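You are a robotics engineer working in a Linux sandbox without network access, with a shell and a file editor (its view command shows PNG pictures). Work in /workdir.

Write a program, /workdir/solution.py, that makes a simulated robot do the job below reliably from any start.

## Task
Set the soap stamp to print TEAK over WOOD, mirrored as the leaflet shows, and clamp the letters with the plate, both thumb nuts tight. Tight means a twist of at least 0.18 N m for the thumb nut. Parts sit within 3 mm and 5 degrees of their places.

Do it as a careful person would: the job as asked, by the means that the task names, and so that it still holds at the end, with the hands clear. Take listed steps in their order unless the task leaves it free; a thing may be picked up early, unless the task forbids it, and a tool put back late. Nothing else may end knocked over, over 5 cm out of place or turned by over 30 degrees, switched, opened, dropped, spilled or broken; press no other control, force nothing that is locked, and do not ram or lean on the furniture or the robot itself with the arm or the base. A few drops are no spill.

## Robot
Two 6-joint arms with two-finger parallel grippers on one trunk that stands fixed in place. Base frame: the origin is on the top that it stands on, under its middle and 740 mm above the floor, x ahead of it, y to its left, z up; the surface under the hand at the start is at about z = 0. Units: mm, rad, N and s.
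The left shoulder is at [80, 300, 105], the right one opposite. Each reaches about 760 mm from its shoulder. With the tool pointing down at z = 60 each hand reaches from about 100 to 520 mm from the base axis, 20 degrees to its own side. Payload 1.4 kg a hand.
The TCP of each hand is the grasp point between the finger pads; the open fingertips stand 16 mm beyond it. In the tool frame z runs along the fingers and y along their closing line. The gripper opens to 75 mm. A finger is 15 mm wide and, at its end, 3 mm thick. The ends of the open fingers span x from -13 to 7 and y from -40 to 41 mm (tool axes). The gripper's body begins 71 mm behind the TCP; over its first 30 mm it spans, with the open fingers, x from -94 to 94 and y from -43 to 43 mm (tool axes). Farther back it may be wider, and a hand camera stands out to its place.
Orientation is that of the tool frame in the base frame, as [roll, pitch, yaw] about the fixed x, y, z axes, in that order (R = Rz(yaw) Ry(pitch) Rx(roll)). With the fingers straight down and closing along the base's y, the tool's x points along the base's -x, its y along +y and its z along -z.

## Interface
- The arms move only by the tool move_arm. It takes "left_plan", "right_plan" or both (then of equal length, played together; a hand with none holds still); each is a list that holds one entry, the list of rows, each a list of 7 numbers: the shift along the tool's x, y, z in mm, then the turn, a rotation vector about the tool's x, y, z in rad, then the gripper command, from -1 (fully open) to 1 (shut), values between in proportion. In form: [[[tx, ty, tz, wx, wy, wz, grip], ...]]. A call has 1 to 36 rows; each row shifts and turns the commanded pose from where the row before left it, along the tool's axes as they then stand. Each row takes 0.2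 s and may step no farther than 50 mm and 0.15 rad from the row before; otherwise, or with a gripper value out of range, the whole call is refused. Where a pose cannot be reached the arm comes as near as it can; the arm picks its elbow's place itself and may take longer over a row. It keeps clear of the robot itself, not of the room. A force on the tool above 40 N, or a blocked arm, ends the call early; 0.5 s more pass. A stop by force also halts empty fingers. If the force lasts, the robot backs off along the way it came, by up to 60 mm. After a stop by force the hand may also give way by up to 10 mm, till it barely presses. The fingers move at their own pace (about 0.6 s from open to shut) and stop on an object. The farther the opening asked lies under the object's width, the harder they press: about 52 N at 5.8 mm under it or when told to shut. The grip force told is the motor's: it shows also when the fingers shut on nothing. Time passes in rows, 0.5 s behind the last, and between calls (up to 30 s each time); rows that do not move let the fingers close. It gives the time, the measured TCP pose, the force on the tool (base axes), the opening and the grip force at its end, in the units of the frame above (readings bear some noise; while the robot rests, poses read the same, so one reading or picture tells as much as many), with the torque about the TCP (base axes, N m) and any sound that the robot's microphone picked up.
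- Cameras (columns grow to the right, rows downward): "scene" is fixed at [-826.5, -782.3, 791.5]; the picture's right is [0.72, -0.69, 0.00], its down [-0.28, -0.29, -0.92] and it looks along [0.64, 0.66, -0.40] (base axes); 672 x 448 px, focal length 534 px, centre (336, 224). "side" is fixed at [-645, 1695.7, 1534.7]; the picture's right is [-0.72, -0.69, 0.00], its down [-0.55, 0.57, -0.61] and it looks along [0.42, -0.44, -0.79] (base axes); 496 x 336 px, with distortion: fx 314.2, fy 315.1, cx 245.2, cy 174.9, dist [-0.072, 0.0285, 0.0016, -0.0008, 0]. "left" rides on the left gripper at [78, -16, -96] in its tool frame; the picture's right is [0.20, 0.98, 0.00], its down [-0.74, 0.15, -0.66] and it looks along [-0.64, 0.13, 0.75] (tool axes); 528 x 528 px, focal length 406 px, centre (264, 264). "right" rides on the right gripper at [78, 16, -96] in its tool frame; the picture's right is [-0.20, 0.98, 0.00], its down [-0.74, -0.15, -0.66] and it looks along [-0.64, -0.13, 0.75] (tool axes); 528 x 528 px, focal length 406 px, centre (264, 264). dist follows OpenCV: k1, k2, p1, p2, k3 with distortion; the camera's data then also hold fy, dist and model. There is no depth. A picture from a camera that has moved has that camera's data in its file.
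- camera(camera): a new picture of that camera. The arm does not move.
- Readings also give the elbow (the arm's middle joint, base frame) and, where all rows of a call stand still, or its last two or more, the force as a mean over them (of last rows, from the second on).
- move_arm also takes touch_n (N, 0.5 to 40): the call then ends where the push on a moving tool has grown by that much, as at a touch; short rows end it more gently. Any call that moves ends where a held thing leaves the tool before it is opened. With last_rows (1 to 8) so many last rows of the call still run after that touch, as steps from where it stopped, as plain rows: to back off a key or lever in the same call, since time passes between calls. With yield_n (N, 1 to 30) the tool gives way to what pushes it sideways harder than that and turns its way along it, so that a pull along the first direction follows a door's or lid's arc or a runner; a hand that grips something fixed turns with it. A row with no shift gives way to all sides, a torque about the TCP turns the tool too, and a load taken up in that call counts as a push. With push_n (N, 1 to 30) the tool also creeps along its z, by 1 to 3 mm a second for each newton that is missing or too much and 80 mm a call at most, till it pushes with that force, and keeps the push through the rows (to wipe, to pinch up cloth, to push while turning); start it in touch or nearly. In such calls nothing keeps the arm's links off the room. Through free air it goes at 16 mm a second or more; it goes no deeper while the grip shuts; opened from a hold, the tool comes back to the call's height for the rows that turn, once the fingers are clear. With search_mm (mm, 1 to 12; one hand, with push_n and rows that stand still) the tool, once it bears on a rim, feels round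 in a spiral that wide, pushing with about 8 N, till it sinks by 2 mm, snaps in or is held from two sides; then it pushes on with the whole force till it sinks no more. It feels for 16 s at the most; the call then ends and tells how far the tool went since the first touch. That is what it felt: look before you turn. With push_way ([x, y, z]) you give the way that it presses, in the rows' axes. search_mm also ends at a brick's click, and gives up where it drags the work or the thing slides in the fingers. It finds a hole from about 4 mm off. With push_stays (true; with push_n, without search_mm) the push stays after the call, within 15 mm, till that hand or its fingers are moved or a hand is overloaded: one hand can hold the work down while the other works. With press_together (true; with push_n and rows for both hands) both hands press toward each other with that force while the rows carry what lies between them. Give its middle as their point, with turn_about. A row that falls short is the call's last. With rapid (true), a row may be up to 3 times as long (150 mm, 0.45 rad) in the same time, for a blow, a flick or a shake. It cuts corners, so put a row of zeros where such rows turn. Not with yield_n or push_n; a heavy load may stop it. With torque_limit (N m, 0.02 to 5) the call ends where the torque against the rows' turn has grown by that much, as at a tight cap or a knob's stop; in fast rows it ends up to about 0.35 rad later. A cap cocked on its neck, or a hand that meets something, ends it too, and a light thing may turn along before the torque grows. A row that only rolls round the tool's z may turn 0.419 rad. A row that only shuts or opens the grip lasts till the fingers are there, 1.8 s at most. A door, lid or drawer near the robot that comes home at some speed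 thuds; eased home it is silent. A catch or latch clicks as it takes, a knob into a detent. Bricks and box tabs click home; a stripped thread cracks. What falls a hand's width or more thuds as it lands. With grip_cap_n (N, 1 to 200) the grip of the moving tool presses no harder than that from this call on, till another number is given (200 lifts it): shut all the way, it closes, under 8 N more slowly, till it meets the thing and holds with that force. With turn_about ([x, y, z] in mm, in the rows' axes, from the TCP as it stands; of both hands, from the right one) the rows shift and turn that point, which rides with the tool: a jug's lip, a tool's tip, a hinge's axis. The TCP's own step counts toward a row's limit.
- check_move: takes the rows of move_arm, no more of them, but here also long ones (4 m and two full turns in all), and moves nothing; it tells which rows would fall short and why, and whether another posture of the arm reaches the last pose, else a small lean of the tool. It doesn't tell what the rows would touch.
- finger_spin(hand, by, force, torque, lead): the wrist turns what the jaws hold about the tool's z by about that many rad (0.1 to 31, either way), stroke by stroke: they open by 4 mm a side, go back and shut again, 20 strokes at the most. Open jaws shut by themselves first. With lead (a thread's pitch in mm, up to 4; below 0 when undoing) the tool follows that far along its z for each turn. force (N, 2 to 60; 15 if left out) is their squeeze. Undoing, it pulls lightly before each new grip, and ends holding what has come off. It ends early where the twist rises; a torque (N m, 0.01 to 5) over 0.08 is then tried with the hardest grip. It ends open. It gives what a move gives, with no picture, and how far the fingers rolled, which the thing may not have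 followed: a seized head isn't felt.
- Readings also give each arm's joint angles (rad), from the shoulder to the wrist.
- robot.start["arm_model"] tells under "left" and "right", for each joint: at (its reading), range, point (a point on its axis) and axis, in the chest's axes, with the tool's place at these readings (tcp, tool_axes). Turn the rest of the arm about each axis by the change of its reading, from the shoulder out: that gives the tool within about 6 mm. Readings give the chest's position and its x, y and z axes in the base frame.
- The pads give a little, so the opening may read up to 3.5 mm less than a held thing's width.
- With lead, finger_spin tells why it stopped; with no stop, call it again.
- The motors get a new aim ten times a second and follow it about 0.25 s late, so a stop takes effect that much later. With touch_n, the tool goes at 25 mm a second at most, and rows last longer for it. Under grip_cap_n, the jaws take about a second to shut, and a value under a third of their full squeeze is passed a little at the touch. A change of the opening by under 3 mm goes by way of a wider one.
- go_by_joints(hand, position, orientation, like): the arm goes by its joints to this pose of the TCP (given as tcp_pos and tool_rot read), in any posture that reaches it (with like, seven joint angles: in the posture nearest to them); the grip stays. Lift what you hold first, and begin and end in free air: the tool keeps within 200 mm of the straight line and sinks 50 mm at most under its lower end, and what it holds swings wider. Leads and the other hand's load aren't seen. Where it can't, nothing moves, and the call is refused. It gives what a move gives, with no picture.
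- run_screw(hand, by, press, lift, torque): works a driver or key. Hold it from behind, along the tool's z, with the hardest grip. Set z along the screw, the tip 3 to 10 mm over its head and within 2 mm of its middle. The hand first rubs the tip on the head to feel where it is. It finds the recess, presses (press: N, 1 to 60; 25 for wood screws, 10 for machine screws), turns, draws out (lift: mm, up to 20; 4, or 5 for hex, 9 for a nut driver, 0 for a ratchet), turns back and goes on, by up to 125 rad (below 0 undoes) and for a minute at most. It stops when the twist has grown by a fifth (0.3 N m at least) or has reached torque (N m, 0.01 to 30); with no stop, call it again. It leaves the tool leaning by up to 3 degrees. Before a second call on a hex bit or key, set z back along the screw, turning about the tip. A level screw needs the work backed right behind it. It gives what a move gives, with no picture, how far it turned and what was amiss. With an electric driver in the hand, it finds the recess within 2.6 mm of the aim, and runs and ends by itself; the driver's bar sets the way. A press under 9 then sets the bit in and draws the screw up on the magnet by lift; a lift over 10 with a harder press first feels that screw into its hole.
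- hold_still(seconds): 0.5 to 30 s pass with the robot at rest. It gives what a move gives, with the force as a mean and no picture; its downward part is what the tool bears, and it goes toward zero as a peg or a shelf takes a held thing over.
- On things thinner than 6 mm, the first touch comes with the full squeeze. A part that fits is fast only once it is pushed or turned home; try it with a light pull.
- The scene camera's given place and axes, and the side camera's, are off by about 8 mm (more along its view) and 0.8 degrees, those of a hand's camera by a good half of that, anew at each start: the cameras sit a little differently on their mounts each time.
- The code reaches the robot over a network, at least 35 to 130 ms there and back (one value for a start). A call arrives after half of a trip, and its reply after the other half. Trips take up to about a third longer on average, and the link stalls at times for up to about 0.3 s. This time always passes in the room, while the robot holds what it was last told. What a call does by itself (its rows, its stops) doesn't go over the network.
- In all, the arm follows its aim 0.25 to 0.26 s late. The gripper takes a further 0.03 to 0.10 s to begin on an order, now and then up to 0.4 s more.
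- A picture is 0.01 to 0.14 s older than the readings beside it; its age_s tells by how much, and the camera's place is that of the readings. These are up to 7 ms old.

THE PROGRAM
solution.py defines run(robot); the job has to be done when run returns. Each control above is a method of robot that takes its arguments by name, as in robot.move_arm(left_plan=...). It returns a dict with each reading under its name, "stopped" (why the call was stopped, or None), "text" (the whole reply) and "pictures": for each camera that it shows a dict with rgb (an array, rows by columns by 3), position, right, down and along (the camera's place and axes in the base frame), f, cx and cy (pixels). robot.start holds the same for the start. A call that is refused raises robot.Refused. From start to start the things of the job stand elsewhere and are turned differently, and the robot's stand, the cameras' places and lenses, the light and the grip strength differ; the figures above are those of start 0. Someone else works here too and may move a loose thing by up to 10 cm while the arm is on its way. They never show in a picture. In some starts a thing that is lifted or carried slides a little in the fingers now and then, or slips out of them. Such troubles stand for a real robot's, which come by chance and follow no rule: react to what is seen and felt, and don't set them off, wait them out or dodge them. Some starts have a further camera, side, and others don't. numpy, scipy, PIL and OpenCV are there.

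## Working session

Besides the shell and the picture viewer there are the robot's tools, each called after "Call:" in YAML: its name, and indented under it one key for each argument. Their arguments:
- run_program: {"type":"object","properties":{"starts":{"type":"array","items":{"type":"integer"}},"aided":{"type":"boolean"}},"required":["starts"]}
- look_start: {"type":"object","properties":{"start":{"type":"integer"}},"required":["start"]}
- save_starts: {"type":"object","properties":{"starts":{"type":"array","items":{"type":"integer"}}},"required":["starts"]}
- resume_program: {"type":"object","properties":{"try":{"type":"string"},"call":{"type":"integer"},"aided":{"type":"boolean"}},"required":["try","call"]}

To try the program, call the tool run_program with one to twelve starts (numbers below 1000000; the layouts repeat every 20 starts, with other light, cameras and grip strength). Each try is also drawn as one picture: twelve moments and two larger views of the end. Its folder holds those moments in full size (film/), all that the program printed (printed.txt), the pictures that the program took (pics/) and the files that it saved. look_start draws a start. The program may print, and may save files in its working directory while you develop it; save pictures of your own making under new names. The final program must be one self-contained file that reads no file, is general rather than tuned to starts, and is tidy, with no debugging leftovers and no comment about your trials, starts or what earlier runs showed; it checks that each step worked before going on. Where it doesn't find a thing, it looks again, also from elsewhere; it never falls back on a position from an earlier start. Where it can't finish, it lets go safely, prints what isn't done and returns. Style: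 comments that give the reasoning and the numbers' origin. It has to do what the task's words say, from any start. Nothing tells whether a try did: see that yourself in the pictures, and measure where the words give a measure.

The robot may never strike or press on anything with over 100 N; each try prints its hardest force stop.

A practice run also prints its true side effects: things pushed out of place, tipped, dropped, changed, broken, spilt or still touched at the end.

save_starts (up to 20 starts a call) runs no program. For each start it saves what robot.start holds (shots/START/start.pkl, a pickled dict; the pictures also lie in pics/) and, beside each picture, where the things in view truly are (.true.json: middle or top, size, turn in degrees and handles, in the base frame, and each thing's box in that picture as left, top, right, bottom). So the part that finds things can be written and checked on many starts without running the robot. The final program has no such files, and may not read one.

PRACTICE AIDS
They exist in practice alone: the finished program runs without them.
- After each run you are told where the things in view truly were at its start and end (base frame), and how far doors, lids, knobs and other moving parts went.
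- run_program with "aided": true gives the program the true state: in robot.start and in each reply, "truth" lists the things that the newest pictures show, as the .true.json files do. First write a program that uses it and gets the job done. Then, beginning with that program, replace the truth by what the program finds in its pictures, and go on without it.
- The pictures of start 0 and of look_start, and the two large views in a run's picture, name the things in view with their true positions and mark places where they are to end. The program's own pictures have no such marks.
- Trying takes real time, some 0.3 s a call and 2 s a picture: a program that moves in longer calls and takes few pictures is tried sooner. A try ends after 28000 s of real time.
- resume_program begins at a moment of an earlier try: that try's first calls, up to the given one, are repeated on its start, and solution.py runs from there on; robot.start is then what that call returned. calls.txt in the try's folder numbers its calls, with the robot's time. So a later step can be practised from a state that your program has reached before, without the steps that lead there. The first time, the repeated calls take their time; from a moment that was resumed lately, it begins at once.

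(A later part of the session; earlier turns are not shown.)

```bash
cd /workdir && cat src/h_plan.py src/i_job.py
```

```text
# ----------------------------------------------------------------------------------------------
# Choosing grips, places to change the grip, and points of view
# ----------------------------------------------------------------------------------------------

STRAIGHT = 18.0         # mm that the hand comes straight along its fingers

# How the hand comes to a grip: turned off it by a skew, how wide open, and with what room to spare.
Approach = collections.namedtuple("Approach", "skew opening room")
# How a thing is to be taken; direct tells whether that grip can bring it to its goal.
Plan = collections.namedtuple("Plan", "arm grip approach direct")


class Grips:
    """The ways to hold a shape: poses of the tool in its frame, and how much each is disliked."""

    def __init__(self, shape, width, yaws, pitches, places):
        """The places are those of the pads' middle, as (aside, height); the first is the best."""
        self.shape, self.width, self.opening = shape, width, width + 13
        self.points = hand_points(self.opening)
        pitches = sorted({sign * pitch for sign in (-1, 1) for pitch in pitches})
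        choices = list(itertools.product(yaws, pitches, places))
        self.places_each = len(places)
        self.dislike = np.array([abs(pitch) / 40 + np.abs(np.subtract(place, places[0])) @ (0.1, 0.2)
                                 for _, pitch, place in choices])
        self.poses = np.array([lying_flat(0, 0, height, yaw * DEG) @ pose(aside * X, turn(pitch * DEG * Y) @ DOWN)
                               @ pose(-PAD) for yaw, pitch, (aside, height) in choices])
        self.standing = np.array([self.can_stand(grip) for grip in self.poses])
        # Where there is no room otherwise, the fingers come less wide, or askew, as a small part turns
        # into line when they close; at the last, their tips may brush the ground.
        skews = sorted(itertools.product((0, -15, 15, -25, 25), [0], (0, -22, 22)), key=norm)[1:] if width < 40 else []
        self.approaches = [Approach(pose(), self.opening, 1.2), Approach(pose(), width + 7, 1.2)]
        self.approaches += [Approach(turn_about(PAD, np.array(skew) * DEG), width + 16, 1.2) for skew in skews]
        self.approaches += [Approach(pose(), width + 8, room) for room in (-1, -2.5)]

    def over_spot(self, grip, up=Z):
        """The tool's pose, over a spot, that lets the part come to rest with this side up.

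        Tilted by over 40 degrees the hand's body would meet the ground. So the part may be let go
        on an edge, leaning by up to 0.7 of the angle at which it would topple the other way.
        """
        shape, rest = self.shape, self.shape.resting(up)
        axis = unit(np.cross((rest @ grip)[:3, 2], -Z))
        sole = np.split(shape.solids[0], 2)[0] - shape.middle
        toppling = np.arctan2((sole @ np.cross(axis, Z)).max(), -sole[0, 2]) if up[2] > 0.9 else 24 * DEG
        lean = np.clip(np.arccos(np.clip(-grip[:3, 2] @ up, -1, 1)) - 38 * DEG, 0, 0.7 * toppling)
        return shape.grounded(pose(rotation=turn(axis * lean)) @ rest) @ grip

    def can_stand(self, grip):
        return grip[2, 2] < 0.2 and clearance(placed(self.over_spot(grip), self.points)) > 1.2


# The tips go 12 mm down a block, 9 mm down a nut's wheel, across two of its flats, and 2.5 mm past
# the plate's underside, unless it lies on the board.
GRIPS = {BLOCK: Grips(BLOCK, BODY, range(0, 360, 90), (0, 8, 16, 24, 34, 44, 50, 56, 62, 72, 84, 96, 110),
                      [(aside, 25) for aside in (0, -3, 3, -5.5, 5.5)] + [(aside, 17) for aside in (0, -4, 4)]),
         NUT: Grips(NUT, NUT_WIDTH, range(15, 360, 30), (0, 8, 16, 28, 40, 52, 66, 78, 90, 110, 140, 150),
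                    [(1.5, 12), (0, 6)]),
         PLATE: Grips(PLATE, PLATE_SIZE[1], (0, 180), (0, 8, 16), [(0, 2.5), (-8, 2.5), (8, 2.5), (0, 6.5)])}


def strain(arm, tools, ways):
    """Cost of coming near the joints' limits at these poses, or on the way in; infinite beyond them.

    Each of the ways makes the poses on the way from the poses at its end.
    """
    margin = np.min([arm.margin(tools)] + [arm.margin(way(tools)) for way in ways], axis=0)
    return np.where((margin > SAFE_MARGIN) & arm.keeps_off_robot(tools), 8 * np.maximum(0.2 - margin, 0), np.inf)


def drawn_back(tools):
    return tools @ pose(-STRAIGHT * Z)


def moved_by(offset):
    return lambda tools: pose(offset) @ tools


def crowding(room, points, tool, ways, needed=1.2):
    """Cost of the hand's coming near other things at this pose or on the way in."""
    least = np.inf
    for there in [tool] + [way(tool) for way in ways]:
        least = min(least, room(placed(there, points)))
        if least < needed:
            return np.inf
    return 0.4 * max(0, 5 - least)


class Goal:
    """Where a part is to end: frames that are as good as one another, and the way in to them."""

    def __init__(self, frames, ways, opening, steepest, camera_side=np.zeros(3)):
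        self.frames, self.ways, self.opening, self.steepest = frames, ways, opening, steepest
        self.camera_side = camera_side      # where the hand's camera should stand, seen from the part

    def costs(self, arm, room, grips):
        """For each of these grips, the cost of the best frame and which one that is."""
        points = hand_points(self.opening)
        tools = np.array(self.frames)[:, None] @ grips
        costs = strain(arm, tools, self.ways) + np.where(-grips[:, 2, 2] > np.cos(self.steepest), 0, np.inf)
        costs += 0.7 * (norm(self.camera_side) - tools[..., :3, 0] @ self.camera_side)
        best = costs.argmin(0)
        costs = costs.min(0)
        for i in np.flatnonzero(np.isfinite(costs)):
            costs[i] += crowding(room, points, tools[best[i], i], self.ways)
        return costs, best


class Planner:
    """Plans one carry of a thing: to its goal, or to a spot from which that is nearer."""

    CHANGE = 3.0        # the cost of setting a thing down and taking it anew

    def __init__(self, arms, bench, thing, goal):
        self.arms, self.bench, self.thing, self.goal = arms, bench, thing, goal
        self.grips, self.room = GRIPS[thing.shape], bench.obstacles(thing)
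        self.finals = {arm: goal.costs(arm, self.room, self.grips.poses)[0] + self.grips.dislike for arm in arms}

    def pick_costs(self, arm, approach):
        frame = self.bench.settled(self.thing)
        tools, points = frame @ self.grips.poses @ approach.skew, hand_points(approach.opening)
        costs = strain(arm, tools, [drawn_back]) + 0.5 * (1 + tools[:, 2, 2]) + np.where(tools[:, 2, 2] < -0.5, 0, np.inf)
        for i in np.flatnonzero(np.isfinite(costs)):
            costs[i] += crowding(self.room, points, tools[i], [drawn_back], approach.room)
        for side, bad in self.thing.bad_grips:
            alike = np.einsum("nij,ij->n", tools[:, :3, :3], bad[:3, :3]) > 2.9
            costs += 2.5 * alike * (side == arm.side and norm(bad[:3, 3] - frame[:3, 3]) < 50)
        return costs

    def choose_grip(self):
        """A plan, or None where no hand can take the thing."""
        for approach in self.grips.approaches:
            picks = {arm: self.pick_costs(arm, approach) for arm in self.arms}
            arm = min(self.arms, key=lambda one: (picks[one] + self.finals[one]).min())
            totals = picks[arm] + self.finals[arm]
            if totals.min() > self.CHANGE:
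                holds = [hold for one in self.arms for hold in self.holds(one, picks[one] + self.grips.dislike, 30)]
                cost, hold, _ = self.choose_spot(holds)
                if cost + self.CHANGE < totals.min():
                    return Plan(*hold[:2], approach, False)
            if np.isfinite(totals.min()):
                return Plan(arm, self.grips.poses[totals.argmin()], approach, True)
        return None

    def holds(self, arm, costs, count):
        """So many holds of least cost, as (arm, grip, cost), each with another turn of the tool."""
        best = costs.reshape(-1, self.grips.places_each).argmin(1) + np.arange(0, len(costs), self.grips.places_each)
        return [(arm, self.grips.poses[i], costs[i]) for i in sorted(best, key=costs.item)[:count] if costs[i] < np.inf]

    @staticmethod
    def onward(frames, holds):
        """For a thing at each of these frames, the cost of the best of these holds and the tool's pose in it."""
        if not holds:
            return np.full(len(frames), np.inf), frames
        costs = np.array([strain(arm, frames @ grip, [drawn_back]) + cost for arm, grip, cost in holds])
        return costs.min(0), frames @ np.array([grip for _, grip, _ in holds])[costs.argmin(0)]

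    def choose_spot(self, holds):
        """The least cost of setting the thing down from one of these holds, that hold, and the tool's pose."""
        best, grips, spots = (np.inf, None, None), self.grips, self.bench.free_spots(self.thing)
        if not (holds and len(spots)):
            return best
        costs, next_tools = self.onward(spots, [hold for arm in self.arms for hold in self.holds(arm, self.finals[arm], 6)])
        # Where the goal can't be reached from a spot, a spot near one from which it can is the next best.
        good = np.unique(spots[np.isfinite(costs), :3, 3], axis=0)
        remote = np.linalg.norm(spots[:, None, :3, 3] - good, axis=-1).min(1, initial=900) / 50
        endings = [(grips.over_spot(hold[1]), hold, np.minimum(costs, 3 * self.CHANGE + remote), costs, next_tools)
                   for hold in holds if grips.can_stand(hold[1])]
        if not (self.thing.upright and endings):
            # It may also be laid on its side, turned so that a slanting grip can stand it up.
            sides = [up for up in grips.shape.ups if abs(up[2]) < 0.3]
            nearest = [np.argmin(np.array(sides) @ grip[:3, 2]) for _, grip, _ in holds] if sides else []
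            for i in set(nearest):
                lying = grips.shape.resting(sides[i])
                slanting = [0 if stands and clearance(placed(lying @ grip, grips.points)) > 2.5 else np.inf
                            for grip, stands in zip(grips.poses, grips.standing)] + grips.dislike
                costs, next_tools = self.onward(spots @ lying, [hold for arm in self.arms for hold in self.holds(arm, slanting, 4)])
                endings += [(grips.over_spot(hold[1], sides[i]), hold, costs + 5 * self.CHANGE + remote, costs, next_tools)
                            for hold, side in zip(holds, nearest) if side == i]
        detour = np.linalg.norm(spots[:, :3, 3] - self.goal.frames[0][:3, 3], axis=1) / 400
        ways = [drawn_back, moved_by(15 * Z)]
        totals = np.array([cost + strain(arm, spots @ over_spot, ways) + rest + detour
                           for over_spot, (arm, _, cost), rest, _, _ in endings])
        # Crowding is slow to work out and only adds to the cost, so the cheapest are tried first.
        for flat in np.argsort(totals, axis=None)[:4000]:
            if totals.flat[flat] >= best[0]:
                break
            (over_spot, hold, _, costs, next_tools), i = endings[flat // len(spots)], flat % len(spots)
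            total = totals.flat[flat] + crowding(self.room, grips.points, spots[i] @ over_spot, ways)
            if total + costs[i] < np.inf:
                total += crowding(self.room, grips.points, next_tools[i], [drawn_back])
            if total < best[0]:
                best = total, hold, spots[i] @ over_spot
        return best


# Poses of the tool that have the origin in view, a little under the fingertips in the picture.
VIEWS = {side: np.array([
    pose(rotation=turn(yaw * DEG * Z) @ turn(-tilt * DEG * Y) @ turn(lean * DEG * X) @ DOWN)
    @ pose(-MOUNT[side][:3, 3] - distance * np.array([-np.sin(24 * DEG), 0, np.cos(24 * DEG)]))
    for yaw in range(0, 360, 15) for tilt in (-30, -15, 0, 15, 30, 45) for lean in (-20, 0, 20)
    for distance in (200, 235, 280, 340)]) for side in HANDED}


def choose_view(arms, bench, point, earlier, slants, normal=Z, searching=False):
    """An arm and a pose for a look at a point: close, unlike the earlier poses, and within a range
    of degrees from the normal. Seen from straight above, a flat face may mirror the lamp.

    In a search it is rather the pose that shows most of what has not been searched.
    """
    options = []
    for arm in arms:
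        tools = pose(point) @ VIEWS[arm.side]
        cameras = tools @ inverse(arm.hand)
        rays = cameras[:, :3, 3] - point
        slant = np.degrees(np.arccos(np.clip(unit(rays) @ normal, -1, 1)))
        costs = (strain(arm, tools, []) + np.abs(slant - np.clip(slant, *slants)) / 8
                 + 0.25 * np.abs(arm.joints_for(tools) - arm.joints).max(1)
                 + np.where(tools[:, 2, 3] > TRAVEL_HEIGHT + 18, 0, np.inf))
        costs += -3 * newly_seen(arm, bench, cameras) if searching else np.linalg.norm(rays, axis=1) / 100
        for other in earlier:
            costs += 3 * np.exp(2.5 * (np.einsum("nij,ij->n", tools[:, :3, :3], other[:3, :3]) - 3)
                                - ((tools - other)[:, :3, 3] ** 2).sum(1) / 200 ** 2)
        options += [(costs[i], arm, tools[i]) for i in np.argsort(costs)[:150] if np.isfinite(costs[i])]
    room, points = bench.obstacles(), hand_points(FULL_OPENING)
    for _, arm, tool in sorted(options, key=lambda option: option[0]):
        if (room(placed(tool, points)) > 15
                and not bench.behind_leaflet((tool @ inverse(arm.hand))[:3, 3], point)[0]):
            return arm, tool
    return None, None


def newly_seen(arm, bench, cameras):
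    """For each pose of the camera, how many unsearched cells it shows, as a share of the most."""
    rays = cameras[:, None, :3, 3] - bench.cells[bench.wanting > 0]
    shot = arm.open_shot
    pixels = shot.project(np.eye(4), np.einsum("nci,nij->ncj", -rays, cameras[:, :3, :3]).reshape(-1, 3))
    shown = shot.look_up(shot.well_inside(shot.open_view()), pixels).reshape(rays.shape[:2])
    counts = (shown & plain_to_see(rays)).sum(1)
    return counts / max(counts.max(), 1)
# ----------------------------------------------------------------------------------------------
# Getting to know the bench, and taking and carrying things
# ----------------------------------------------------------------------------------------------

class Failure(Exception):
    """The job can't be finished."""


class Worker:
    """Both arms with their cameras: what every step of the job has in common."""

    def __init__(self, robot):
        self.robot, self.bench = robot, Bench()
        self.arms = [Arm(robot, side, self.bench) for side in ("right", "left")]
        self.holder_views = []      # arm, joint readings and fit of each calibration picture
        self.search_poses = []

    def go(self, arm, tool):
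        for other in self.arms:
            if other is not arm:
                other.park()
        arm.travel(tool)

    # Calibration

    def survey(self):
        """Looks round from near the arms' bases, as the leaflet and the wall may stand anywhere farther out."""
< truncated lines 267-293 >
...       self.bench.take_in(shot, shot.open_view())
        dbg("survey", self)  #DBG

    def view_holder(self, arm):
        """Calibrates an arm on pictures of the holder from five unlike poses."""
        shots, poses, good = [], [], 0
        while good < 5 and len(poses) < 12:
            if self.face(self.bench.holder[:3, 3], poses, (15, 45), arms=[arm]) is None:
                continue
            shot = arm.shoot()
            shots.append(shot)
            guess = self.bench.holder
            if good < 2:
                guess = search_flat([shot], HOLDER, HOLDER_TOP, guess[:2, 3], 60)[0][1]
                guess = guess @ pose(rotation=turn(np.pi * Z * (guess[:3, 1] @ self.bench.holder[:3, 1] < 0)))
            fit = fit_shape(shot, HOLDER, shot.seen_from_here(guess), weights(10, 10, 15, 0.06, 0.06, 0.07), 25, restarts=12)
            dbg("fit", "calib", shot, HOLDER, fit)  #DBG
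            if fit.share > 0.75 and fit.matched > 80:
                good += 1
                self.holder_views.append((arm, shot.joints, fit))
                self.calibrate()
        if good < 2:
            raise Failure(f"the {arm.side} hand's camera does not make out the holder")
        return shots

    def calibrate(self):
        """Finds the joints' offsets and the holder's place that agree best with all its pictures."""
        spreads, usual = np.tile(ERROR_SPREADS, 2), np.tile(USUAL_ERRORS, 2)
        # Beside the fit's own error there is the play of the joints: 0.4 mm and 0.002 rad.
        play = np.diag(np.square([0.4] * 3 + [0.002] * 3))
        roots = [np.linalg.cholesky(np.linalg.inv(np.linalg.inv(fit.information + 1e-6 * np.eye(6)) + play)).T
                 for _, _, fit in self.holder_views]

        def misses(values):
            holder = lying_flat(*values[-3:-1], HOLDER_TOP, values[-1])
            errors = dict(zip(self.arms, values[:-3].reshape(2, -1)))
            return np.concatenate([(values[:-3] - usual) / spreads] + [
                root @ difference(fit.frame, arm.hand @ inverse(arm.tool_at(joints, errors[arm])) @ holder)
                for root, (arm, joints, fit) in zip(roots, self.holder_views)])

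        start = np.r_[self.arms[0].errors, self.arms[1].errors, self.bench.holder[:2, 3], yaw_of(self.bench.holder)]
        values = least_squares(misses, start, loss="soft_l1", f_scale=2, x_scale=np.r_[spreads, 10, 10, 0.04], max_nfev=25).x
        for arm, errors in zip(self.arms, values[:-3].reshape(2, -1)):
            arm.errors = errors
        self.bench.set_holder(lying_flat(*values[-3:-1], HOLDER_TOP, values[-1]))
        dbg("calib", self, misses(values))  #DBG

    # Looking

    def look(self, arm, target=None):
        """Takes a picture and brings the bench up to date. Returns whether it shows the target."""
        shot = arm.shoot()
        return self.bench.take_in(shot, self.view_past_load(arm, shot), target)

    @staticmethod
    def view_past_load(arm, shot):
        if arm.held is None:
            return shot.open_view()
        return shot.open_view([(shot.hand @ inverse(arm.grip), arm.held.shape)], 13)

    def face(self, point, earlier, slants, arms=None, **wishes):
        """Brings an open hand's camera before a point, and returns that arm, if any gets there.

        The pose is unlike the earlier ones, and is added to them.
        """
        for _ in range(3):
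            arm, tool = choose_view(arms or self.arms, self.bench, point, earlier, slants, **wishes)
            if arm is None:
                break
            earlier.append(tool)
            try:
                self.go(arm, tool)
            except Setback:
                continue
            if arm.width < FULL_OPENING - 5:
                arm.set_opening(FULL_OPENING)
            return arm
        earlier.append(np.eye(4))
        return None

    def look_at(self, thing):
        """Its face tells which part it is; how it lies is better seen from above."""
        normal = Z if thing.looks else unit(thing.frame[:3, 2] + 0.3 * Z)
        arm = self.face(thing.middle, thing.looks, (20, 32), normal=normal)
        return arm is not None and self.look(arm, thing)

    def search_further(self):
        """Looks at the nearest part of the bench that has not been searched. Returns whether there is any."""
        bench = self.bench
        cells, wanted = bench.cells[bench.wanting > 0], bench.wanting.copy()
        if len(cells):
            point = cells[np.linalg.norm(cells - bench.last_loss, axis=1).argmin()]
            arm = self.face(point, self.search_poses, (20, 45), searching=True)
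            # A part is at least as large as a cell, and the next search covers what this one skips.
            near = np.linalg.norm(bench.cells - point, axis=1) < (35 if arm else 70)
            if arm is not None:
                self.look(arm)
            bench.wanting -= near & (bench.wanting == wanted)
        return len(cells) > 0

    def seek(self, shape, letter=None):
        """A loose thing of that shape and letter. Reads doubtful letters, then searches the bench."""
        for _ in range(2):
            while True:
                things = self.bench.loose(shape)
                fitting = [thing for thing in things if thing.known and thing.letter == letter]
                if fitting:
                    # One that has fallen on the holder is in the way there.
                    return max(fitting, key=lambda thing: (self.bench.ground_at(thing.middle) > BOARD_TOP,
                                                           -len(thing.bad_grips), thing.upright, thing.worth))
                doubtful = sorted((thing for thing in things if not thing.known), reverse=True,
                                  key=lambda thing: (thing.letter == letter, -len(thing.looks), thing.worth))
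                unread = [thing for thing in doubtful if len(thing.looks) < 2 + thing.upright]
                # A lying block is stood up to be read; one that seems to bear another letter only at the last.
                lying = [thing for thing in doubtful if not thing.upright and thing.worth > 0.0015]
                likely = [thing for thing in lying if thing.letter == letter or thing.lead < 2 * SURE]
                if unread:
                    self.look_at(unread[0])
                elif likely:
                    return likely[0]
                elif not self.search_further():
                    break
            if lying:
                return lying[0]
            self.bench.search_anew(self.bench.last_loss)
        raise Failure("the next part is not to be found")

    # Taking and setting down

    def plan_for(self, thing, goal):
        plan = Planner(self.arms, self.bench, thing, goal).choose_grip()
        dbg("plan", thing, plan)  #DBG
        if plan is None:
            self.look_at(thing)
            raise Setback("no hand can take it")
        return plan

    def take(self, thing, plan, letter=None):
        """Closes in on a thing, looking anew at each stage since it may be moved meanwhile, and lifts it."""
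        arm, grip, opening = plan.arm, plan.grip @ plan.approach.skew, plan.approach.opening
        planned = thing.frame
        # Drawn back along its fingers, the hand has the thing in view however it is tilted.
        room, points = self.bench.obstacles(), hand_points(FULL_OPENING)
        lookouts = [planned @ grip @ pose(-back * Z) for back in (65, 50, 35)]
        lookouts = [tool for tool in lookouts if arm.margin(tool) > SAFE_MARGIN and crowding(room, points, tool, []) < 1]
        try:
            self.go(arm, (lookouts + [planned @ grip @ pose(-STRAIGHT * Z)])[0])
        except Setback:
            thing.bad_grips.append((arm.side, planned @ grip))
            raise
        for stage in range(4):
            if not self.look(arm, thing):
                thing.worth = 0.0
                if thing in self.bench.things:
                    thing.bad_grips.append((arm.side, planned @ grip))
                    if not self.look_at(thing) and len(thing.bad_grips) > 2 and thing in self.bench.things:
                        self.bench.things.remove(thing)
                raise Setback("it is not where it was")
            change = difference(planned, thing.frame)
            dbg("take", thing, change)  #DBG
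            if norm(change[:3]) > 25 or norm(change[3:]) > 0.3 or thing.known and thing.letter != letter:
                raise Setback("it lies otherwise than it seemed to")
            ready = drawn_back(thing.frame @ grip)
            if stage and norm(difference(arm.tool, ready)[:3]) < 5:
                break
            arm.order_opening(opening)
            arm.travel(ready, opening)
        if self.bench.obstacles(thing)(placed(self.bench.settled(thing) @ grip, hand_points(opening))) < plan.approach.room - 1.2:
            raise Setback("there is no room for the fingers")
        goal = thing.frame @ grip
        arm.glide(goal @ pose(-12 * Z), goal, pace=5)
        miss = difference(arm.tool, goal)
        if norm(miss[:3]) < 4:
            arm.set_opening(0)
        dbg("grip", arm, miss)  #DBG
        if not arm.closed_on(GRIPS[thing.shape].width):
            thing.bad_grips.append((arm.side, goal))
            self.let_go(arm, opening + 4)
            raise Setback("the fingers did not close on it")
        arm.held = thing
        arm.grip = arm.first_grip = plan.grip @ inverse(goal) @ arm.tool
        self.bench.things.remove(thing)
        arm.lift(12)
        self.check_hold(arm, arm.shoot())

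    def measure_hold(self, arm, shot, loose=1):
        """Measures how the thing lies in the fingers, where it may slide by about loose mm. Returns whether it is seen."""
        shape = arm.held.shape
        guess = shot.hand @ inverse(arm.grip)
        # Its like would be taken for a part of it, and the letters stand out of the plate's windows.
        view = shot.open_view([(shot.seen_from_here(thing.frame), thing.shape)
                               for thing in self.bench.things if thing.shape in (shape, BLOCK)])
        # The pads fix it along their closing line and against turning about any other line.
        to_tool = np.kron(np.eye(2), arm.grip[:3, :3].T)
        trust = to_tool.T @ weights(1.5 * loose, 1.0, 1.0 * loose, 0.02, 0.03 * loose, 0.02) @ to_tool
        fit = fit_shape(shot, shape, guess, trust, 8 * loose, view, restarts=3 * loose)
        dbg("fit", "hold", shot, shape, fit, guess)  #DBG
        seen = (fit.share > 0.4 or fit.matched > 50) and not arm.dropped
        if seen:
            arm.grip = inverse(fit.frame) @ shot.hand
        return seen

    def check_hold(self, arm, shot):
        if not (self.measure_hold(arm, shot) or self.measure_hold(arm, shot, 5)):
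            raise Setback("the thing is not seen in the fingers")

    def let_go(self, arm, opening):
        """Opens the fingers where they are and draws them back."""
        if arm.held is not None:
            arm.held.frame, arm.held.worth = arm.load, 0.002
            self.bench.things.append(arm.held)
            arm.held = None
        arm.set_opening(opening)
        back = drawn_back(arm.tool)
        arm.glide(back if arm.margin(back) > 0 else shifted(arm.tool, 10 * Z))

    def set_down(self, arm, goal):
        """Sets what the hand holds on a free spot, chosen with the next grip in mind."""
        thing, opening = arm.held, GRIPS[arm.held.shape].opening
        for _ in range(4):
            tool = Planner(self.arms, self.bench, thing, goal).choose_spot([(arm, arm.grip, 0.0)])[2]
            if tool is None:
                break
            grip, spot = arm.grip, tool @ inverse(arm.grip)
            ground = apply(spot, thing.shape.corners)[:, 2].min()
            thing.bad_spots.append(spot[:3, 3])
            self.go(arm, shifted(tool, 15 * Z))
            shot = arm.shoot()
            self.check_hold(arm, shot)
            self.bench.take_in(shot, self.view_past_load(arm, shot))
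            tool = shifted(tool, (ground - apply(tool @ inverse(arm.grip), thing.shape.corners)[:, 2].min()) * Z)
            free = crowding(self.bench.obstacles(), arm.outline(opening), shifted(tool, 4 * Z), [], 0)
            if norm(difference(grip, arm.grip)[3:]) < 0.1 and np.isfinite(free):
                # The arm gives about 0.6 mm for each newton, so it needs no stop on the force.
                arm.glide(shifted(tool, 8 * Z), shifted(tool, -4 * Z), pace=3, pressing=True)
                dbg("down", arm, tool)  #DBG
                arm.glide(shifted(arm.tool, -0.5 * Z), pace=4, pressing=True)
                self.let_go(arm, opening + 4)
                # From an edge it drops onto a face.
                standing = lying_flat(*thing.frame[:2, 3], ground, yaw_of(thing.frame))
                thing.frame = standing if thing.frame[2, 2] > 0.5 else thing.shape.levelled(thing.frame)
                thing.looks, thing.bad_grips, thing.bad_spots = [], [], []
                return
        raise Setback("there is no free spot to set a part down")

    def fetch(self, shape, goal, letter=None):
        """Returns an arm that holds such a thing in a grip that can bring it to the goal."""
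        for _ in range(5):
            thing = self.seek(shape, letter)
            plan = self.plan_for(thing, goal)
            self.take(thing, plan, letter)
            if plan.direct and thing.known:
                return plan.arm
            self.set_down(plan.arm, goal)
        raise Setback("it does not come to lie well in the hand")

    def persist(self, step, goal, *arguments):
        """Tries a step till it works. After a setback the hands are emptied, so that it can begin anew."""
        for _ in range(12):
            try:
                for arm in self.arms:
                    self.empty(arm, goal)
                return step(goal, *arguments)
            except Setback as setback:
                trouble = setback
                dbg("note", "SETBACK", setback)  #DBG
        raise Failure(trouble)

    def empty(self, arm, goal):
        if arm.dropped:
            arm.held = None
            self.bench.search_anew(arm.tool[:3, 3])
        if arm.held is not None:
            self.set_down(arm, goal)

    def withdraw(self):
        """Lets go of anything still held, low over what is under it, and brings the hands clear."""
        for arm in self.arms:
            with contextlib.suppress(Setback):
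                if arm.held is not None and not arm.dropped:
                    lowest = apply(arm.load, arm.held.shape.corners)[:, 2].min()
                    lower = shifted(arm.tool, (self.bench.ground_at(arm.tool[:3, 3]) - lowest - 2) * Z)
                    arm.send(arm.rows_through([forward(arm.side, arm.joints_for(lower))], 5), touch_n=6)
                    self.let_go(arm, arm.width + 12)
            try:
                arm.park()
            except Setback:
                arm.held = None
                arm.lift(60)
```

```bash
cd /workdir && cat src/j_steps.py
```

```text
# ----------------------------------------------------------------------------------------------
# The steps of the leaflet
# ----------------------------------------------------------------------------------------------

class Pocket:
    """A letter's place in the holder. All its frames are given in the holder's frame.

    The arms come to rest up to 1.5 mm off, but a pocket leaves 0.4 mm on each side of a foot. So
    a block goes in leaning: its lowest corner is put well inside the pocket, and slid into the
    pocket's corner. It leans away from the letters that are set, and by no more than lets the
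    foot go all the way down.
    """

    LEAN = 7.5 * DEG
    # How far inside the corner is put: differently each time, as the same error would stop it again.
    INSIDES = np.array([(3, 3.8, 0), (3, 3.8, 0), (4, 5.3, 0), (2, 2.5, 0), (4, 3, 0), (2.5, 5.3, 0), (3, 3.8, 0)])

    def __init__(self, letter, x, y):
        self.letter, self.seat = letter, pose((x, y, -POCKET_DEPTH))
        self.outwards = np.array([-1, np.sign(y), 0])
        self.corner = np.array([x, y, 0]) + self.outwards * np.r_[POCKET_SIZE, 0] / 2
        self.foot_corner = self.outwards * (BODY, FOOT, 0) / 2
        self.halves = [0, np.pi] if letter == "O" else [0]
        self.block = None

    def leaning(self, inside, height, lean=LEAN):
        """A block's frame with its lowest corner so far inside the pocket's corner, at that height."""
        return (pose(self.corner - inside * self.outwards + height * Z, turn(lean * np.cross(Z, self.outwards)))
                @ pose(-self.foot_corner))

    def shows_letter(self, shot, holder):
        """Whether the picture has the letter where it belongs; None if it can't tell.

        Seen from over 24 degrees aside, a block that has not sunk in shows its letter 3 mm off.
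        There a letter matches by 0.55 at most, and in its right place by 0.7 or more.
        """
        frame = shot.seen_from_here(holder @ self.seat)
        scores = read_letter(shot, frame, shot.open_view())
        if not scores.any() or not np.cos(56 * DEG) < unit(inverse(frame)[:3, 3] - BODY_TOP * Z)[2] < np.cos(24 * DEG):
            return None
        dbg("note", "   letter", self.letter, scores[LETTERS.index(self.letter), 0], scores.max())  #DBG
        return bool(scores[LETTERS.index(self.letter), 0] > max(0.65, scores.max() - 0.04))


class Guesses:
    """How far a part must lie from where it was seen to belong (x, y, yaw), learnt from each try."""

    def __init__(self, *spreads):
        draws = np.random.default_rng(0).normal(size=(3000, 3)) * 1.8
        self.offsets, self.odds = draws * spreads, np.exp(-np.sqrt(1 + (draws ** 2).sum(1)) * 1.5)

    def learn(self, offset, play, passed):
        near = np.exp(-0.5 * (((self.offsets - offset) / play) ** 2).sum(1))
        self.odds *= 0.02 + near if passed else 1 - 0.85 * near

    @property
    def best(self):
        return self.offsets[self.odds.argmax()]


class Job(Worker):
    """Each step takes the goal of its part first, and raises Setback unless it has checked its work."""

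    def __init__(self, robot):
        super().__init__(robot)
        self.pockets = [Pocket(*slot) for slot in SLOTS]

    def see_holder(self, arm, shot):
        """The holder's frame as this picture has it, with the arm's present error in it; or None."""
        covering = [(shot.seen_from_here(thing.frame), thing.shape) for thing in self.bench.things]
        covering += [(shot.hand @ inverse(arm.grip), arm.held.shape)] if arm.held else []
        guess = shot.seen_from_here(self.bench.holder)
        fit = fit_shape(shot, HOLDER, guess, weights(2, 2, 2, 0.012, 0.012, 0.012), 14, shot.open_view(covering), restarts=6)
        dbg("fit", "holder", shot, HOLDER, fit, guess)  #DBG
        return shot.camera @ fit.frame if fit.share > 0.55 and fit.matched > 24 else None

    def hover(self, arm, goal):
        """Brings the part over its goal. Returns which of the goal's frames, and the holder as seen from there."""
        choice = goal.costs(arm, self.bench.obstacles(), arm.grip[None])[1][0]
        self.go(arm, goal.ways[-1](goal.frames[choice] @ arm.grip))
        shot = arm.shoot()
        self.check_hold(arm, shot)
        if arm.slid:
            raise Setback("it has slid too far in the fingers")
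        holder = self.see_holder(arm, shot)
        return choice, self.bench.holder if holder is None else holder

    def leave_in_place(self, arm, opening, frame):
        thing = arm.held
        arm.relax()
        self.let_go(arm, opening)
        thing.frame, thing.in_place = self.bench.holder @ frame, True
        return thing

    def views_of_holder(self, point, first=None):
        """Pictures of a place on the holder from unlike poses, each with the holder's frame in it."""
        poses = []
        for arm in [first] * (first is not None) + [None] * 4:
            arm = arm or self.face(apply(self.bench.holder, point), poses, (32, 46))
            if arm is not None:
                shot = arm.shoot()
                holder = self.see_holder(arm, shot)
                if holder is not None:
                    yield shot, holder

    # The letters

    def letter_goal(self, pocket):
        holder = self.bench.holder
        # The block comes down beside its pocket, on the side where no letter stands yet.
        frame = holder @ pocket.leaning(0, -5)
        ways = [lambda tools: holder @ pocket.seat @ inverse(frame) @ tools,
                moved_by(holder[:3, :3] @ (pocket.outwards * (-2.7, -3.8, 0) + 4 * Z)), moved_by(15 * Z - 5 * holder[:3, 0])]
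        return Goal([spun(frame, half) for half in pocket.halves], ways, BODY + 7, 26 * DEG)

    def set_letter(self, goal, pocket):
        if pocket.block is None:
            arm = self.fetch(BLOCK, goal, pocket.letter)
            for inside in pocket.INSIDES:
                choice, holder = self.hover(arm, goal)
                if self.insert(arm, pocket, holder, pocket.halves[choice], inside):
                    break
                arm.lift(12)
            else:
                raise Setback("it does not go into its pocket")
            pocket.block = self.leave_in_place(arm, goal.opening, pocket.seat)
            arm.lift(30)
            self.check_letters([pocket], arm)
        if pocket.block is None:
            raise Setback("it does not stand right in its pocket")

    def insert(self, arm, pocket, holder, half, inside):
        """Feels the block's foot into its pocket. Returns whether it has sunk in."""

        def tool(inside, height, lean=pocket.LEAN):
            """The block is straightened only as far as the wrist gets."""
            tools = np.array([spun(holder @ pocket.leaning(inside, height, more), half) @ arm.grip
                              for more in np.linspace(lean, pocket.LEAN, 6)])
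            return tools[np.argmax(arm.margin(tools) > 0.005)]

        def corner():
            return apply(inverse(holder) @ spun(arm.load, half), pocket.foot_corner)

        def tell(what):  #DBG
            dbg("note", "   ", what, (corner() - pocket.corner) * (-pocket.outwards + Z), "f", holder[:3, :3].T @ arm.force)  #DBG

        arm.glide(tool(inside, 4), pace=5)
        tell("over")  #DBG
        # The sole meets the pocket's far rims when its corner is 2 mm deep.
        arm.glide(tool(inside, -6), pace=2.5, pressing=True)
        tell("touch")  #DBG
        touch = corner()[2]
        for beyond in (3.5, 5):
            # Pressed hard while it slides, the block would turn in the fingers.
            arm.glide(tool(inside / 2, touch - 0.2), tool(-beyond, touch - 1.2), pace=1.5, pressing=True)
            tell("slid")  #DBG
            arm.glide(tool(0.5 - beyond, touch - 4), tool(-1, touch - 9, pocket.LEAN / 3), pace=1.5, pressing=True)
            tell("down")  #DBG
            if corner()[2] < min(touch - 3.5, -4) or corner()[2] < -7:
                # Left leaning it could jam. The pocket's middle is 0.4 mm inside, and the arm trails.
                arm.glide(tool(0.9, corner()[2] - 2.5, 0), pace=1.5, pressing=True)
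                tell("straight")  #DBG
                return True
            arm.glide(tool(inside / 2, touch + 0.5), pace=2, pressing=True)
        return False

    def check_letters(self, pockets, arm=None):
        """Looks till each letter is seen in its place. One that twice plainly isn't counts as loose again."""
        seen = set()
        for pocket in pockets:
            views, misses = self.views_of_holder(apply(pocket.seat, BODY_TOP * Z), arm), 0
            while pocket not in seen and (view := next(views, None)):
                verdicts = {other: other.shows_letter(*view) for other in pockets if other not in seen}
                seen.update(filter(verdicts.get, verdicts))
                misses += verdicts[pocket] is False
            if pocket not in seen and misses > 1:
                block, pocket.block = pocket.block, None
                block.in_place, block.worth, block.looks, block.bad_grips = False, 0.0, [], []
                block.votes *= 0.9 * SURE / max(block.lead, SURE)       # it is to be read anew
                self.bench.search_anew(block.middle)

    # The plate

    def plate_goal(self):
        # The fingertips stand 2.5 mm under the plate, and so meet the holder first.
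        return Goal([spun(shifted(self.bench.holder, 5 * Z), half) for half in (0, np.pi)], [moved_by(35 * Z)],
                    PLATE_SIZE[1] + 8, 20 * DEG)

    def set_plate(self, goal):
        plate = self.seek(PLATE)
        plan = self.plan_for(plate, goal)
        arm, grip = plan.arm, plan.grip
        # The plate will hide the holder. So the hand first looks at it from where it is to come back to.
        half = (0, np.pi)[arm.margin(np.array(goal.frames) @ grip).argmax()]
        self.go(arm, arm.tool_at(arm.raised(arm.joints_for(spun(self.bench.holder, half) @ grip), arm.outline(), 90)[-1]))
        arm.set_opening(FULL_OPENING)
        holder = self.see_holder(arm, arm.shoot())
        holder = spun(self.bench.holder if holder is None else holder, half)
        self.take(plate, plan)
        self.go(arm, shifted(holder, 36 * Z) @ arm.grip)
        self.feel_down(arm, lying_flat(*holder[:3, 3], yaw_of(holder)))
        self.leave_in_place(arm, goal.opening, pose(PLATE_SEAT * Z))
        arm.lift(40)
        for shot, holder in self.views_of_holder(np.zeros(3), arm):
            seat = shot.seen_from_here(shifted(holder, PLATE_SEAT * Z))
            view = shot.open_view([(shot.seen_from_here(thing.frame), BLOCK) for thing in self.bench.all(BLOCK)])
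            fit = fit_shape(shot, PLATE, seat, weights(1, 1, 4, 0.03, 0.03, 0.01), 8, view, restarts=4)
            dbg("fit", "seated", shot, PLATE, fit, seat)  #DBG
            # Caught on a stud or on the letters, an end of it would be 14 mm higher.
            if fit.share > 0.55 and np.abs(apply(inverse(seat) @ fit.frame, PLATE.corners) - PLATE.corners).max() < 6:
                return
        plate.in_place = False
        raise Setback("it does not lie flat on the letters' feet")

    def feel_down(self, arm, holder):
        """Lowers the plate over the letters and then the studs, by steps of 3 mm: about 6 N at most.

        Where it doesn't sink, it is lifted a little and tried at the likeliest place that is left.
        """
        guesses, passed, offset = Guesses(0.8, 0.8, 0.25 * DEG), False, np.zeros(3)
        over_letters, over_studs = np.array([1.2, 0.65, 0.8 * DEG]), np.array([0.55, 0.55, 0.35 * DEG])

        def measure():
            there = inverse(holder) @ arm.load
            return np.r_[there[:2, 3], yaw_of(there)], there[2, 3] + abs(there[2, 0]) * STUD_X

        def tool(offset, height):
            return holder @ lying_flat(*offset[:2], height, offset[2]) @ arm.grip

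        self.check_hold(arm, arm.shoot())
        arm.glide(tool(offset, 29.5), pace=3)
        for _ in range(60):
            _, before = measure()
            arm.glide(tool(offset, apply(inverse(holder), arm.load[:3, 3])[2] - 3), pace=2, pressing=True)
            if before < STUD_TOP + 3:       # where only one end bears, the plate tips in the fingers
                self.measure_hold(arm, arm.shoot())
            at, height = measure()
            dbg("note", "   feel", at * (1, 1, 1 / DEG), height, "f", holder[:3, :3].T @ arm.force)  #DBG
            if height < 8:
                arm.glide(tool(at, 2), pace=2, pressing=True)
                return
            if not passed and height < 21:
                passed = True
                guesses.learn(at, over_letters, True)
                offset = guesses.best
            if before - height < 1.2:
                guesses.learn(at, over_studs if passed else over_letters, False)
                offset = guesses.best
                arm.glide(tool(at, height + 1.8), tool(offset, height + 1.8), tool(offset, height + 0.8), pace=2, pressing=True)
        arm.glide(tool(at, 36), pace=3)
        raise Setback("it does not go down over the letters and studs")

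    # The thumb nuts

    def nut_goal(self, side):
        top = self.bench.holder @ pose((side * STUD_X, 0, STUD_TOP))
        # Only from beyond the holder's end does the camera see that end past the plate.
        return Goal([spun(top, flat * FLAT) for flat in range(12)], [moved_by(22 * Z)], NUT_OPENING, 4 * DEG,
                    camera_side=side * self.bench.holder[:3, 0])

    def set_nut(self, goal, side):
        arm = self.fetch(NUT, goal)
        for spread in (0.6, 0.9, 1.3):
            choice, holder = self.hover(arm, goal)
            top = lying_flat(*apply(holder, (side * STUD_X, 0, STUD_TOP)), yaw_of(goal.frames[choice]))
            if self.find_stud(arm, top, Guesses(spread, spread, 0)):
                break
            arm.lift(10)
        else:
            raise Setback("it does not find the stud")
        turned = self.wind(arm, NUT_TURNS * 1.5)
        # Tight over 2.5 mm too early, it is cocked on the thread; never tight, it has not taken hold.
        if not NUT_TURNS - 5 * np.pi < turned < NUT_TURNS * 1.5:
            self.wind(arm, -min(turned, NUT_TURNS) - np.pi)
            arm.lift(12)
            raise Setback("it does not run down the thread")
        self.leave_in_place(arm, NUT_OPENING, pose((side * STUD_X, 0, PLATE_SEAT + PLATE_SIZE[2])))

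    @staticmethod
    def find_stud(arm, top, guesses):
        """Taps the nut on the stud's end till it sinks on, which is by 2 mm. Dragged, it would turn in the fingers."""

        def tap(offset, depth):
            here = apply(inverse(top), arm.load[:3, 3])
            clear = max(here[2], depth + 6)
            arm.glide(*[top @ pose(point) @ arm.grip for point in ((*here[:2], clear), (*offset, clear))], pace=3)
            arm.glide(top @ pose((*offset, depth)) @ arm.grip, pace=2, pressing=True)
            return apply(inverse(top), arm.load[:3, 3])

        # Well off the middle the collar surely lands on the stud, which tells the height of its end.
        touches = [tap((4.5, 0), -4.5)[2]]
        for _ in range(22):
            at = tap(guesses.best[:2], max(touches[-3:]) - 3.6)
            dbg("note", "   stud", touches[-1], at, "f", arm.force)  #DBG
            if at[2] < np.median(touches[-3:]) - 1.25:
                return True
            touches.append(at[2])
            guesses.learn(np.r_[at[:2], 0], np.array([0.5, 0.5, 1]), False)
        return False

    def wind(self, arm, angle):
        """Turns the nut stroke by stroke, by that angle (clockwise) or till it is tight. Returns how far."""
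        axis, start, sense = arm.load[:3, 3], arm.tool, np.sign(angle)

        def tool(spin, sink=0.0):
            return shifted(turn_about(axis, -sense * spin * Z) @ start, -sink * Z)

        def stroke(end, pressed, **options):
            sink = sense * min(turned, NUT_TURNS) * THREAD / (2 * np.pi) + pressed
            spins = np.linspace(at, end, 2 + int(abs(end - at) / 0.1))[1:]
            return arm.glide(*[tool(spin, sink) for spin in spins], **options)

        # A stroke goes as far round as the wrist gets, and ends where the fingers will meet two flats again.
        room, points = self.bench.obstacles(), hand_points(NUT_OPENING)
        first, last = (way * FLAT * len(list(itertools.takewhile(
            lambda there: np.isfinite(strain(arm, there, []) + crowding(room, points, there, [], 0)),
            [tool(way * flats * FLAT) for flats in range(1, 8)]))) for way in (-1, 1))
        at, turned = 0.0, 0.0
        for _ in range(130):
            if at > last - 0.05:
                arm.set_opening(NUT_OPENING)
                stroke(first, 0, pace=42, torque_limit=2)
                arm.set_opening(0)
                at = first
                if not arm.closed_on(NUT_WIDTH):
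                    arm.held = None
                    self.let_go(arm, NUT_OPENING)
                    self.bench.search_anew(axis)
                    raise Setback("the nut has fallen off the stud")
            # Till the thread has taken hold, the nut is pressed down. The hand stops a quarter of a
            # second late, so the last turn is made slowly.
            slow = sense > 0 and turned > NUT_TURNS - 0.9
            end = last if slow or sense < 0 else min(last, at + NUT_TURNS - 0.6 - turned)
            stopped = stroke(end, 2 * (sense > 0 and turned < 5), pace=18 if slow else 42, pressing=True,
                             torque_limit=TIGHT if sense > 0 else 1.5)
            tight = stopped and sense > 0 and self.stands_twist(arm)
            now = min(np.linspace(at, end, 300), key=lambda spin: norm(difference(tool(spin), arm.tool)[3:]))
            at, turned = now, turned + now - at
            dbg("note", "   stroke", turned, stopped, arm.width, arm.torque)  #DBG
            if tight or turned > abs(angle):
                return turned
        raise Failure("a thumb nut does not turn")

    @staticmethod
    def stands_twist(arm):
        """Whether the nut holds the wrist back by 2 degrees, which takes 0.24 N m. Turning freely it trails by under 1."""
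        arm.aim = arm.reading       # after a stop on the torque, that is the command
        arm.send([[0, 0, 0, 0, 0, DEG, arm.order]] * 4 + [[0] * 6 + [arm.order]] * 2, pressing=True)
        dbg("note", "   twist", difference(arm.reading, arm.aim) * (1, 1, 1, 57.3, 57.3, 57.3), arm.torque, arm.force, arm.width)  #DBG
        return difference(arm.reading, arm.aim)[5] > 2 * DEG

    # The whole

    def steps(self):
        """Yields what is to be done next, as its name, method, goal and further arguments."""
        for _ in range(3):
            for pocket in self.pockets:
                if pocket.block is None:
                    yield f"letter {pocket.letter}", self.set_letter, self.letter_goal(pocket), pocket
            dbg("state", self, "letters")  #DBG
            self.check_letters(self.pockets)
            if all(pocket.block for pocket in self.pockets):
                break
        else:
            raise Failure("the letters do not stay in their pockets")
        yield "plate", self.set_plate, self.plate_goal()
        dbg("state", self, "plate")  #DBG
        for side in (-1, 1):
            yield "thumb nut", self.set_nut, self.nut_goal(side), side


def run(robot):
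    job = Job(robot)
    undone = [f"letter {letter}" for letter, _, _ in SLOTS] + ["plate", "thumb nut", "thumb nut"]
    try:
        job.survey()
        dbg("state", job, "survey")  #DBG
        for name, *step in job.steps():
            job.persist(*step)
            if name in undone:
                undone.remove(name)
    except (Failure, Setback) as trouble:
        print(f"Stopped, as {trouble}. Not done: {', '.join(undone)}.")
    job.withdraw()
```

```bash
cd /workdir && cat dev/p1.py && (time python3 dev/p1.py 1 2>&1 | tail -40)
```

```text
def dbg(*a):pass
exec(open('/workdir/dev/lib.py').read())
def sim(s,seed,flip):
    j=true_job(s,seed,flip);b=j.bench;out=[]
    for a in j.arms: a.reading=a.aim=forward(a.side,a.joints_for(a.facing(-40,170,160)))
    def carry(t,goal,final,name):
        txt=name+('' if t.upright else '~')+':'
        for k in range(5):
            pl=Planner(j.arms,b,t,goal);p=pl.choose_grip()
            if p is None: txt+='NONE(%d,%d)'%tuple(t.middle[:2]);break
            a,g,d=p.arm,p.grip,p.direct;txt+=a.side[0]+('*' if p.approach.opening!=pl.grips.opening else '')
            if a.route(drawn_back(t.frame@g@p.approach.skew),p.approach.opening) is None: txt+='!way'
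            if d: break
            c=pl.choose_spot([(a,g,0.)])
            if c[2] is None: txt+='NOSPOT';break
            t.frame=c[2]@inverse(g)
            if t.frame[2,2]>.5: t.frame=lying_flat(*t.frame[:2,3],b.ground_at(t.middle),yaw_of(t.frame))
        else: txt+='LOOP'
        t.frame=b.holder@final;t.in_place=True;out.append(txt)
    for p in j.pockets:
        ts=[t for t in b.loose(BLOCK) if t.letter==p.letter]
        if ts: carry(ts[0],j.letter_goal(p),p.seat,p.letter)
        else: out.append(p.letter+'?')
    carry(b.loose(PLATE)[0],j.plate_goal(),pose(Z),'P')
    for side in(-1,1):
        if b.loose(NUT): carry(b.loose(NUT)[0],j.nut_goal(side),pose((side*STUD_X,0,6)),'n')
    return ' '.join(out)
seed=int(sys.argv[1])
for s in ([int(x) for x in sys.argv[2].split(',')] if len(sys.argv)>2 else range(20)):
    t=time.time();print(s,sim(s,seed*100+s,seed%2),'%.0fs'%(time.time()-t),flush=True)
0 T:r E~:rrl A:rl K:l W:r O:r O:l D? P:r n:l n:r 5s
1 T:rl E:l A:l K:l W:l O:r*l O:l D:rl P:l n:l n:r 4s
2 T:r E~:lrl A:r K:ll W:l O:r O:r D:r P:r n:l n:r 4s
3 T:r E:l A:r K:l W:l O:r O~:rr D:r P:r n:rl n:r 3s
4 T:rl E:l A:rl K:l W:l O:l O:r D:r P:l n:l n:l 3s
5 T:r E:ll A:rl K:l W:l O:r O:r D:r P:r n:l n:r 3s
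6 T:r E:l A:l K:l W:r O:r O:r D:r P:r n:l n:r 2s
7 T:r E:l A:r K:r W:l O:r O:l D:rr P:l n:l n:r 2s
8 T:l E:ll A:rl K:r W:NONE(654,206) O:r O:r D:r P:r n:l n~:rr 5s
9 T? E:l A:rl K:ll W:l O:lr O? D:r P:r n:l n:r 3s
10 T:r E? A:r K:l W:r O:rr O:lr D:r P:r n:r 2s
11 T:rl E:l A:rl K:l W? O:r O:ll D:l P:l n:l n:l 3s
12 T:rl E:l A:rl K? W:l O:l O:l D:l P:l n:l n:l 3s
13 T:r E:ll A:r K:l W:l O:r O:r D:r P:r n:l n:r 2s
14 T:r E:r A:r K:ll W:lr O~:rrr O:l D:rr P:r n:l n:r 7s
15 T:r E:ll A:r K:l W:lr O:r O:l D:r P:r n:l n~:lr 3s
16 T:r E:r A:r K:l W~:rr O:r O:l D:r P:r n:l n:r 2s
17 T:rl E? A:l K:l W:l O:r O:l D:rl P:l n:l n:r 3s
18 T~:rrl E:l A:l K:l W:l O:r O:l D:r P:l n:l n:r 4s
19 T:r E:ll A:l K:l W~:ll O:r O:l D:l P:l n:l n:r 3s
real	1m6.615s
user	1m6.001s
sys	0m0.755s
```

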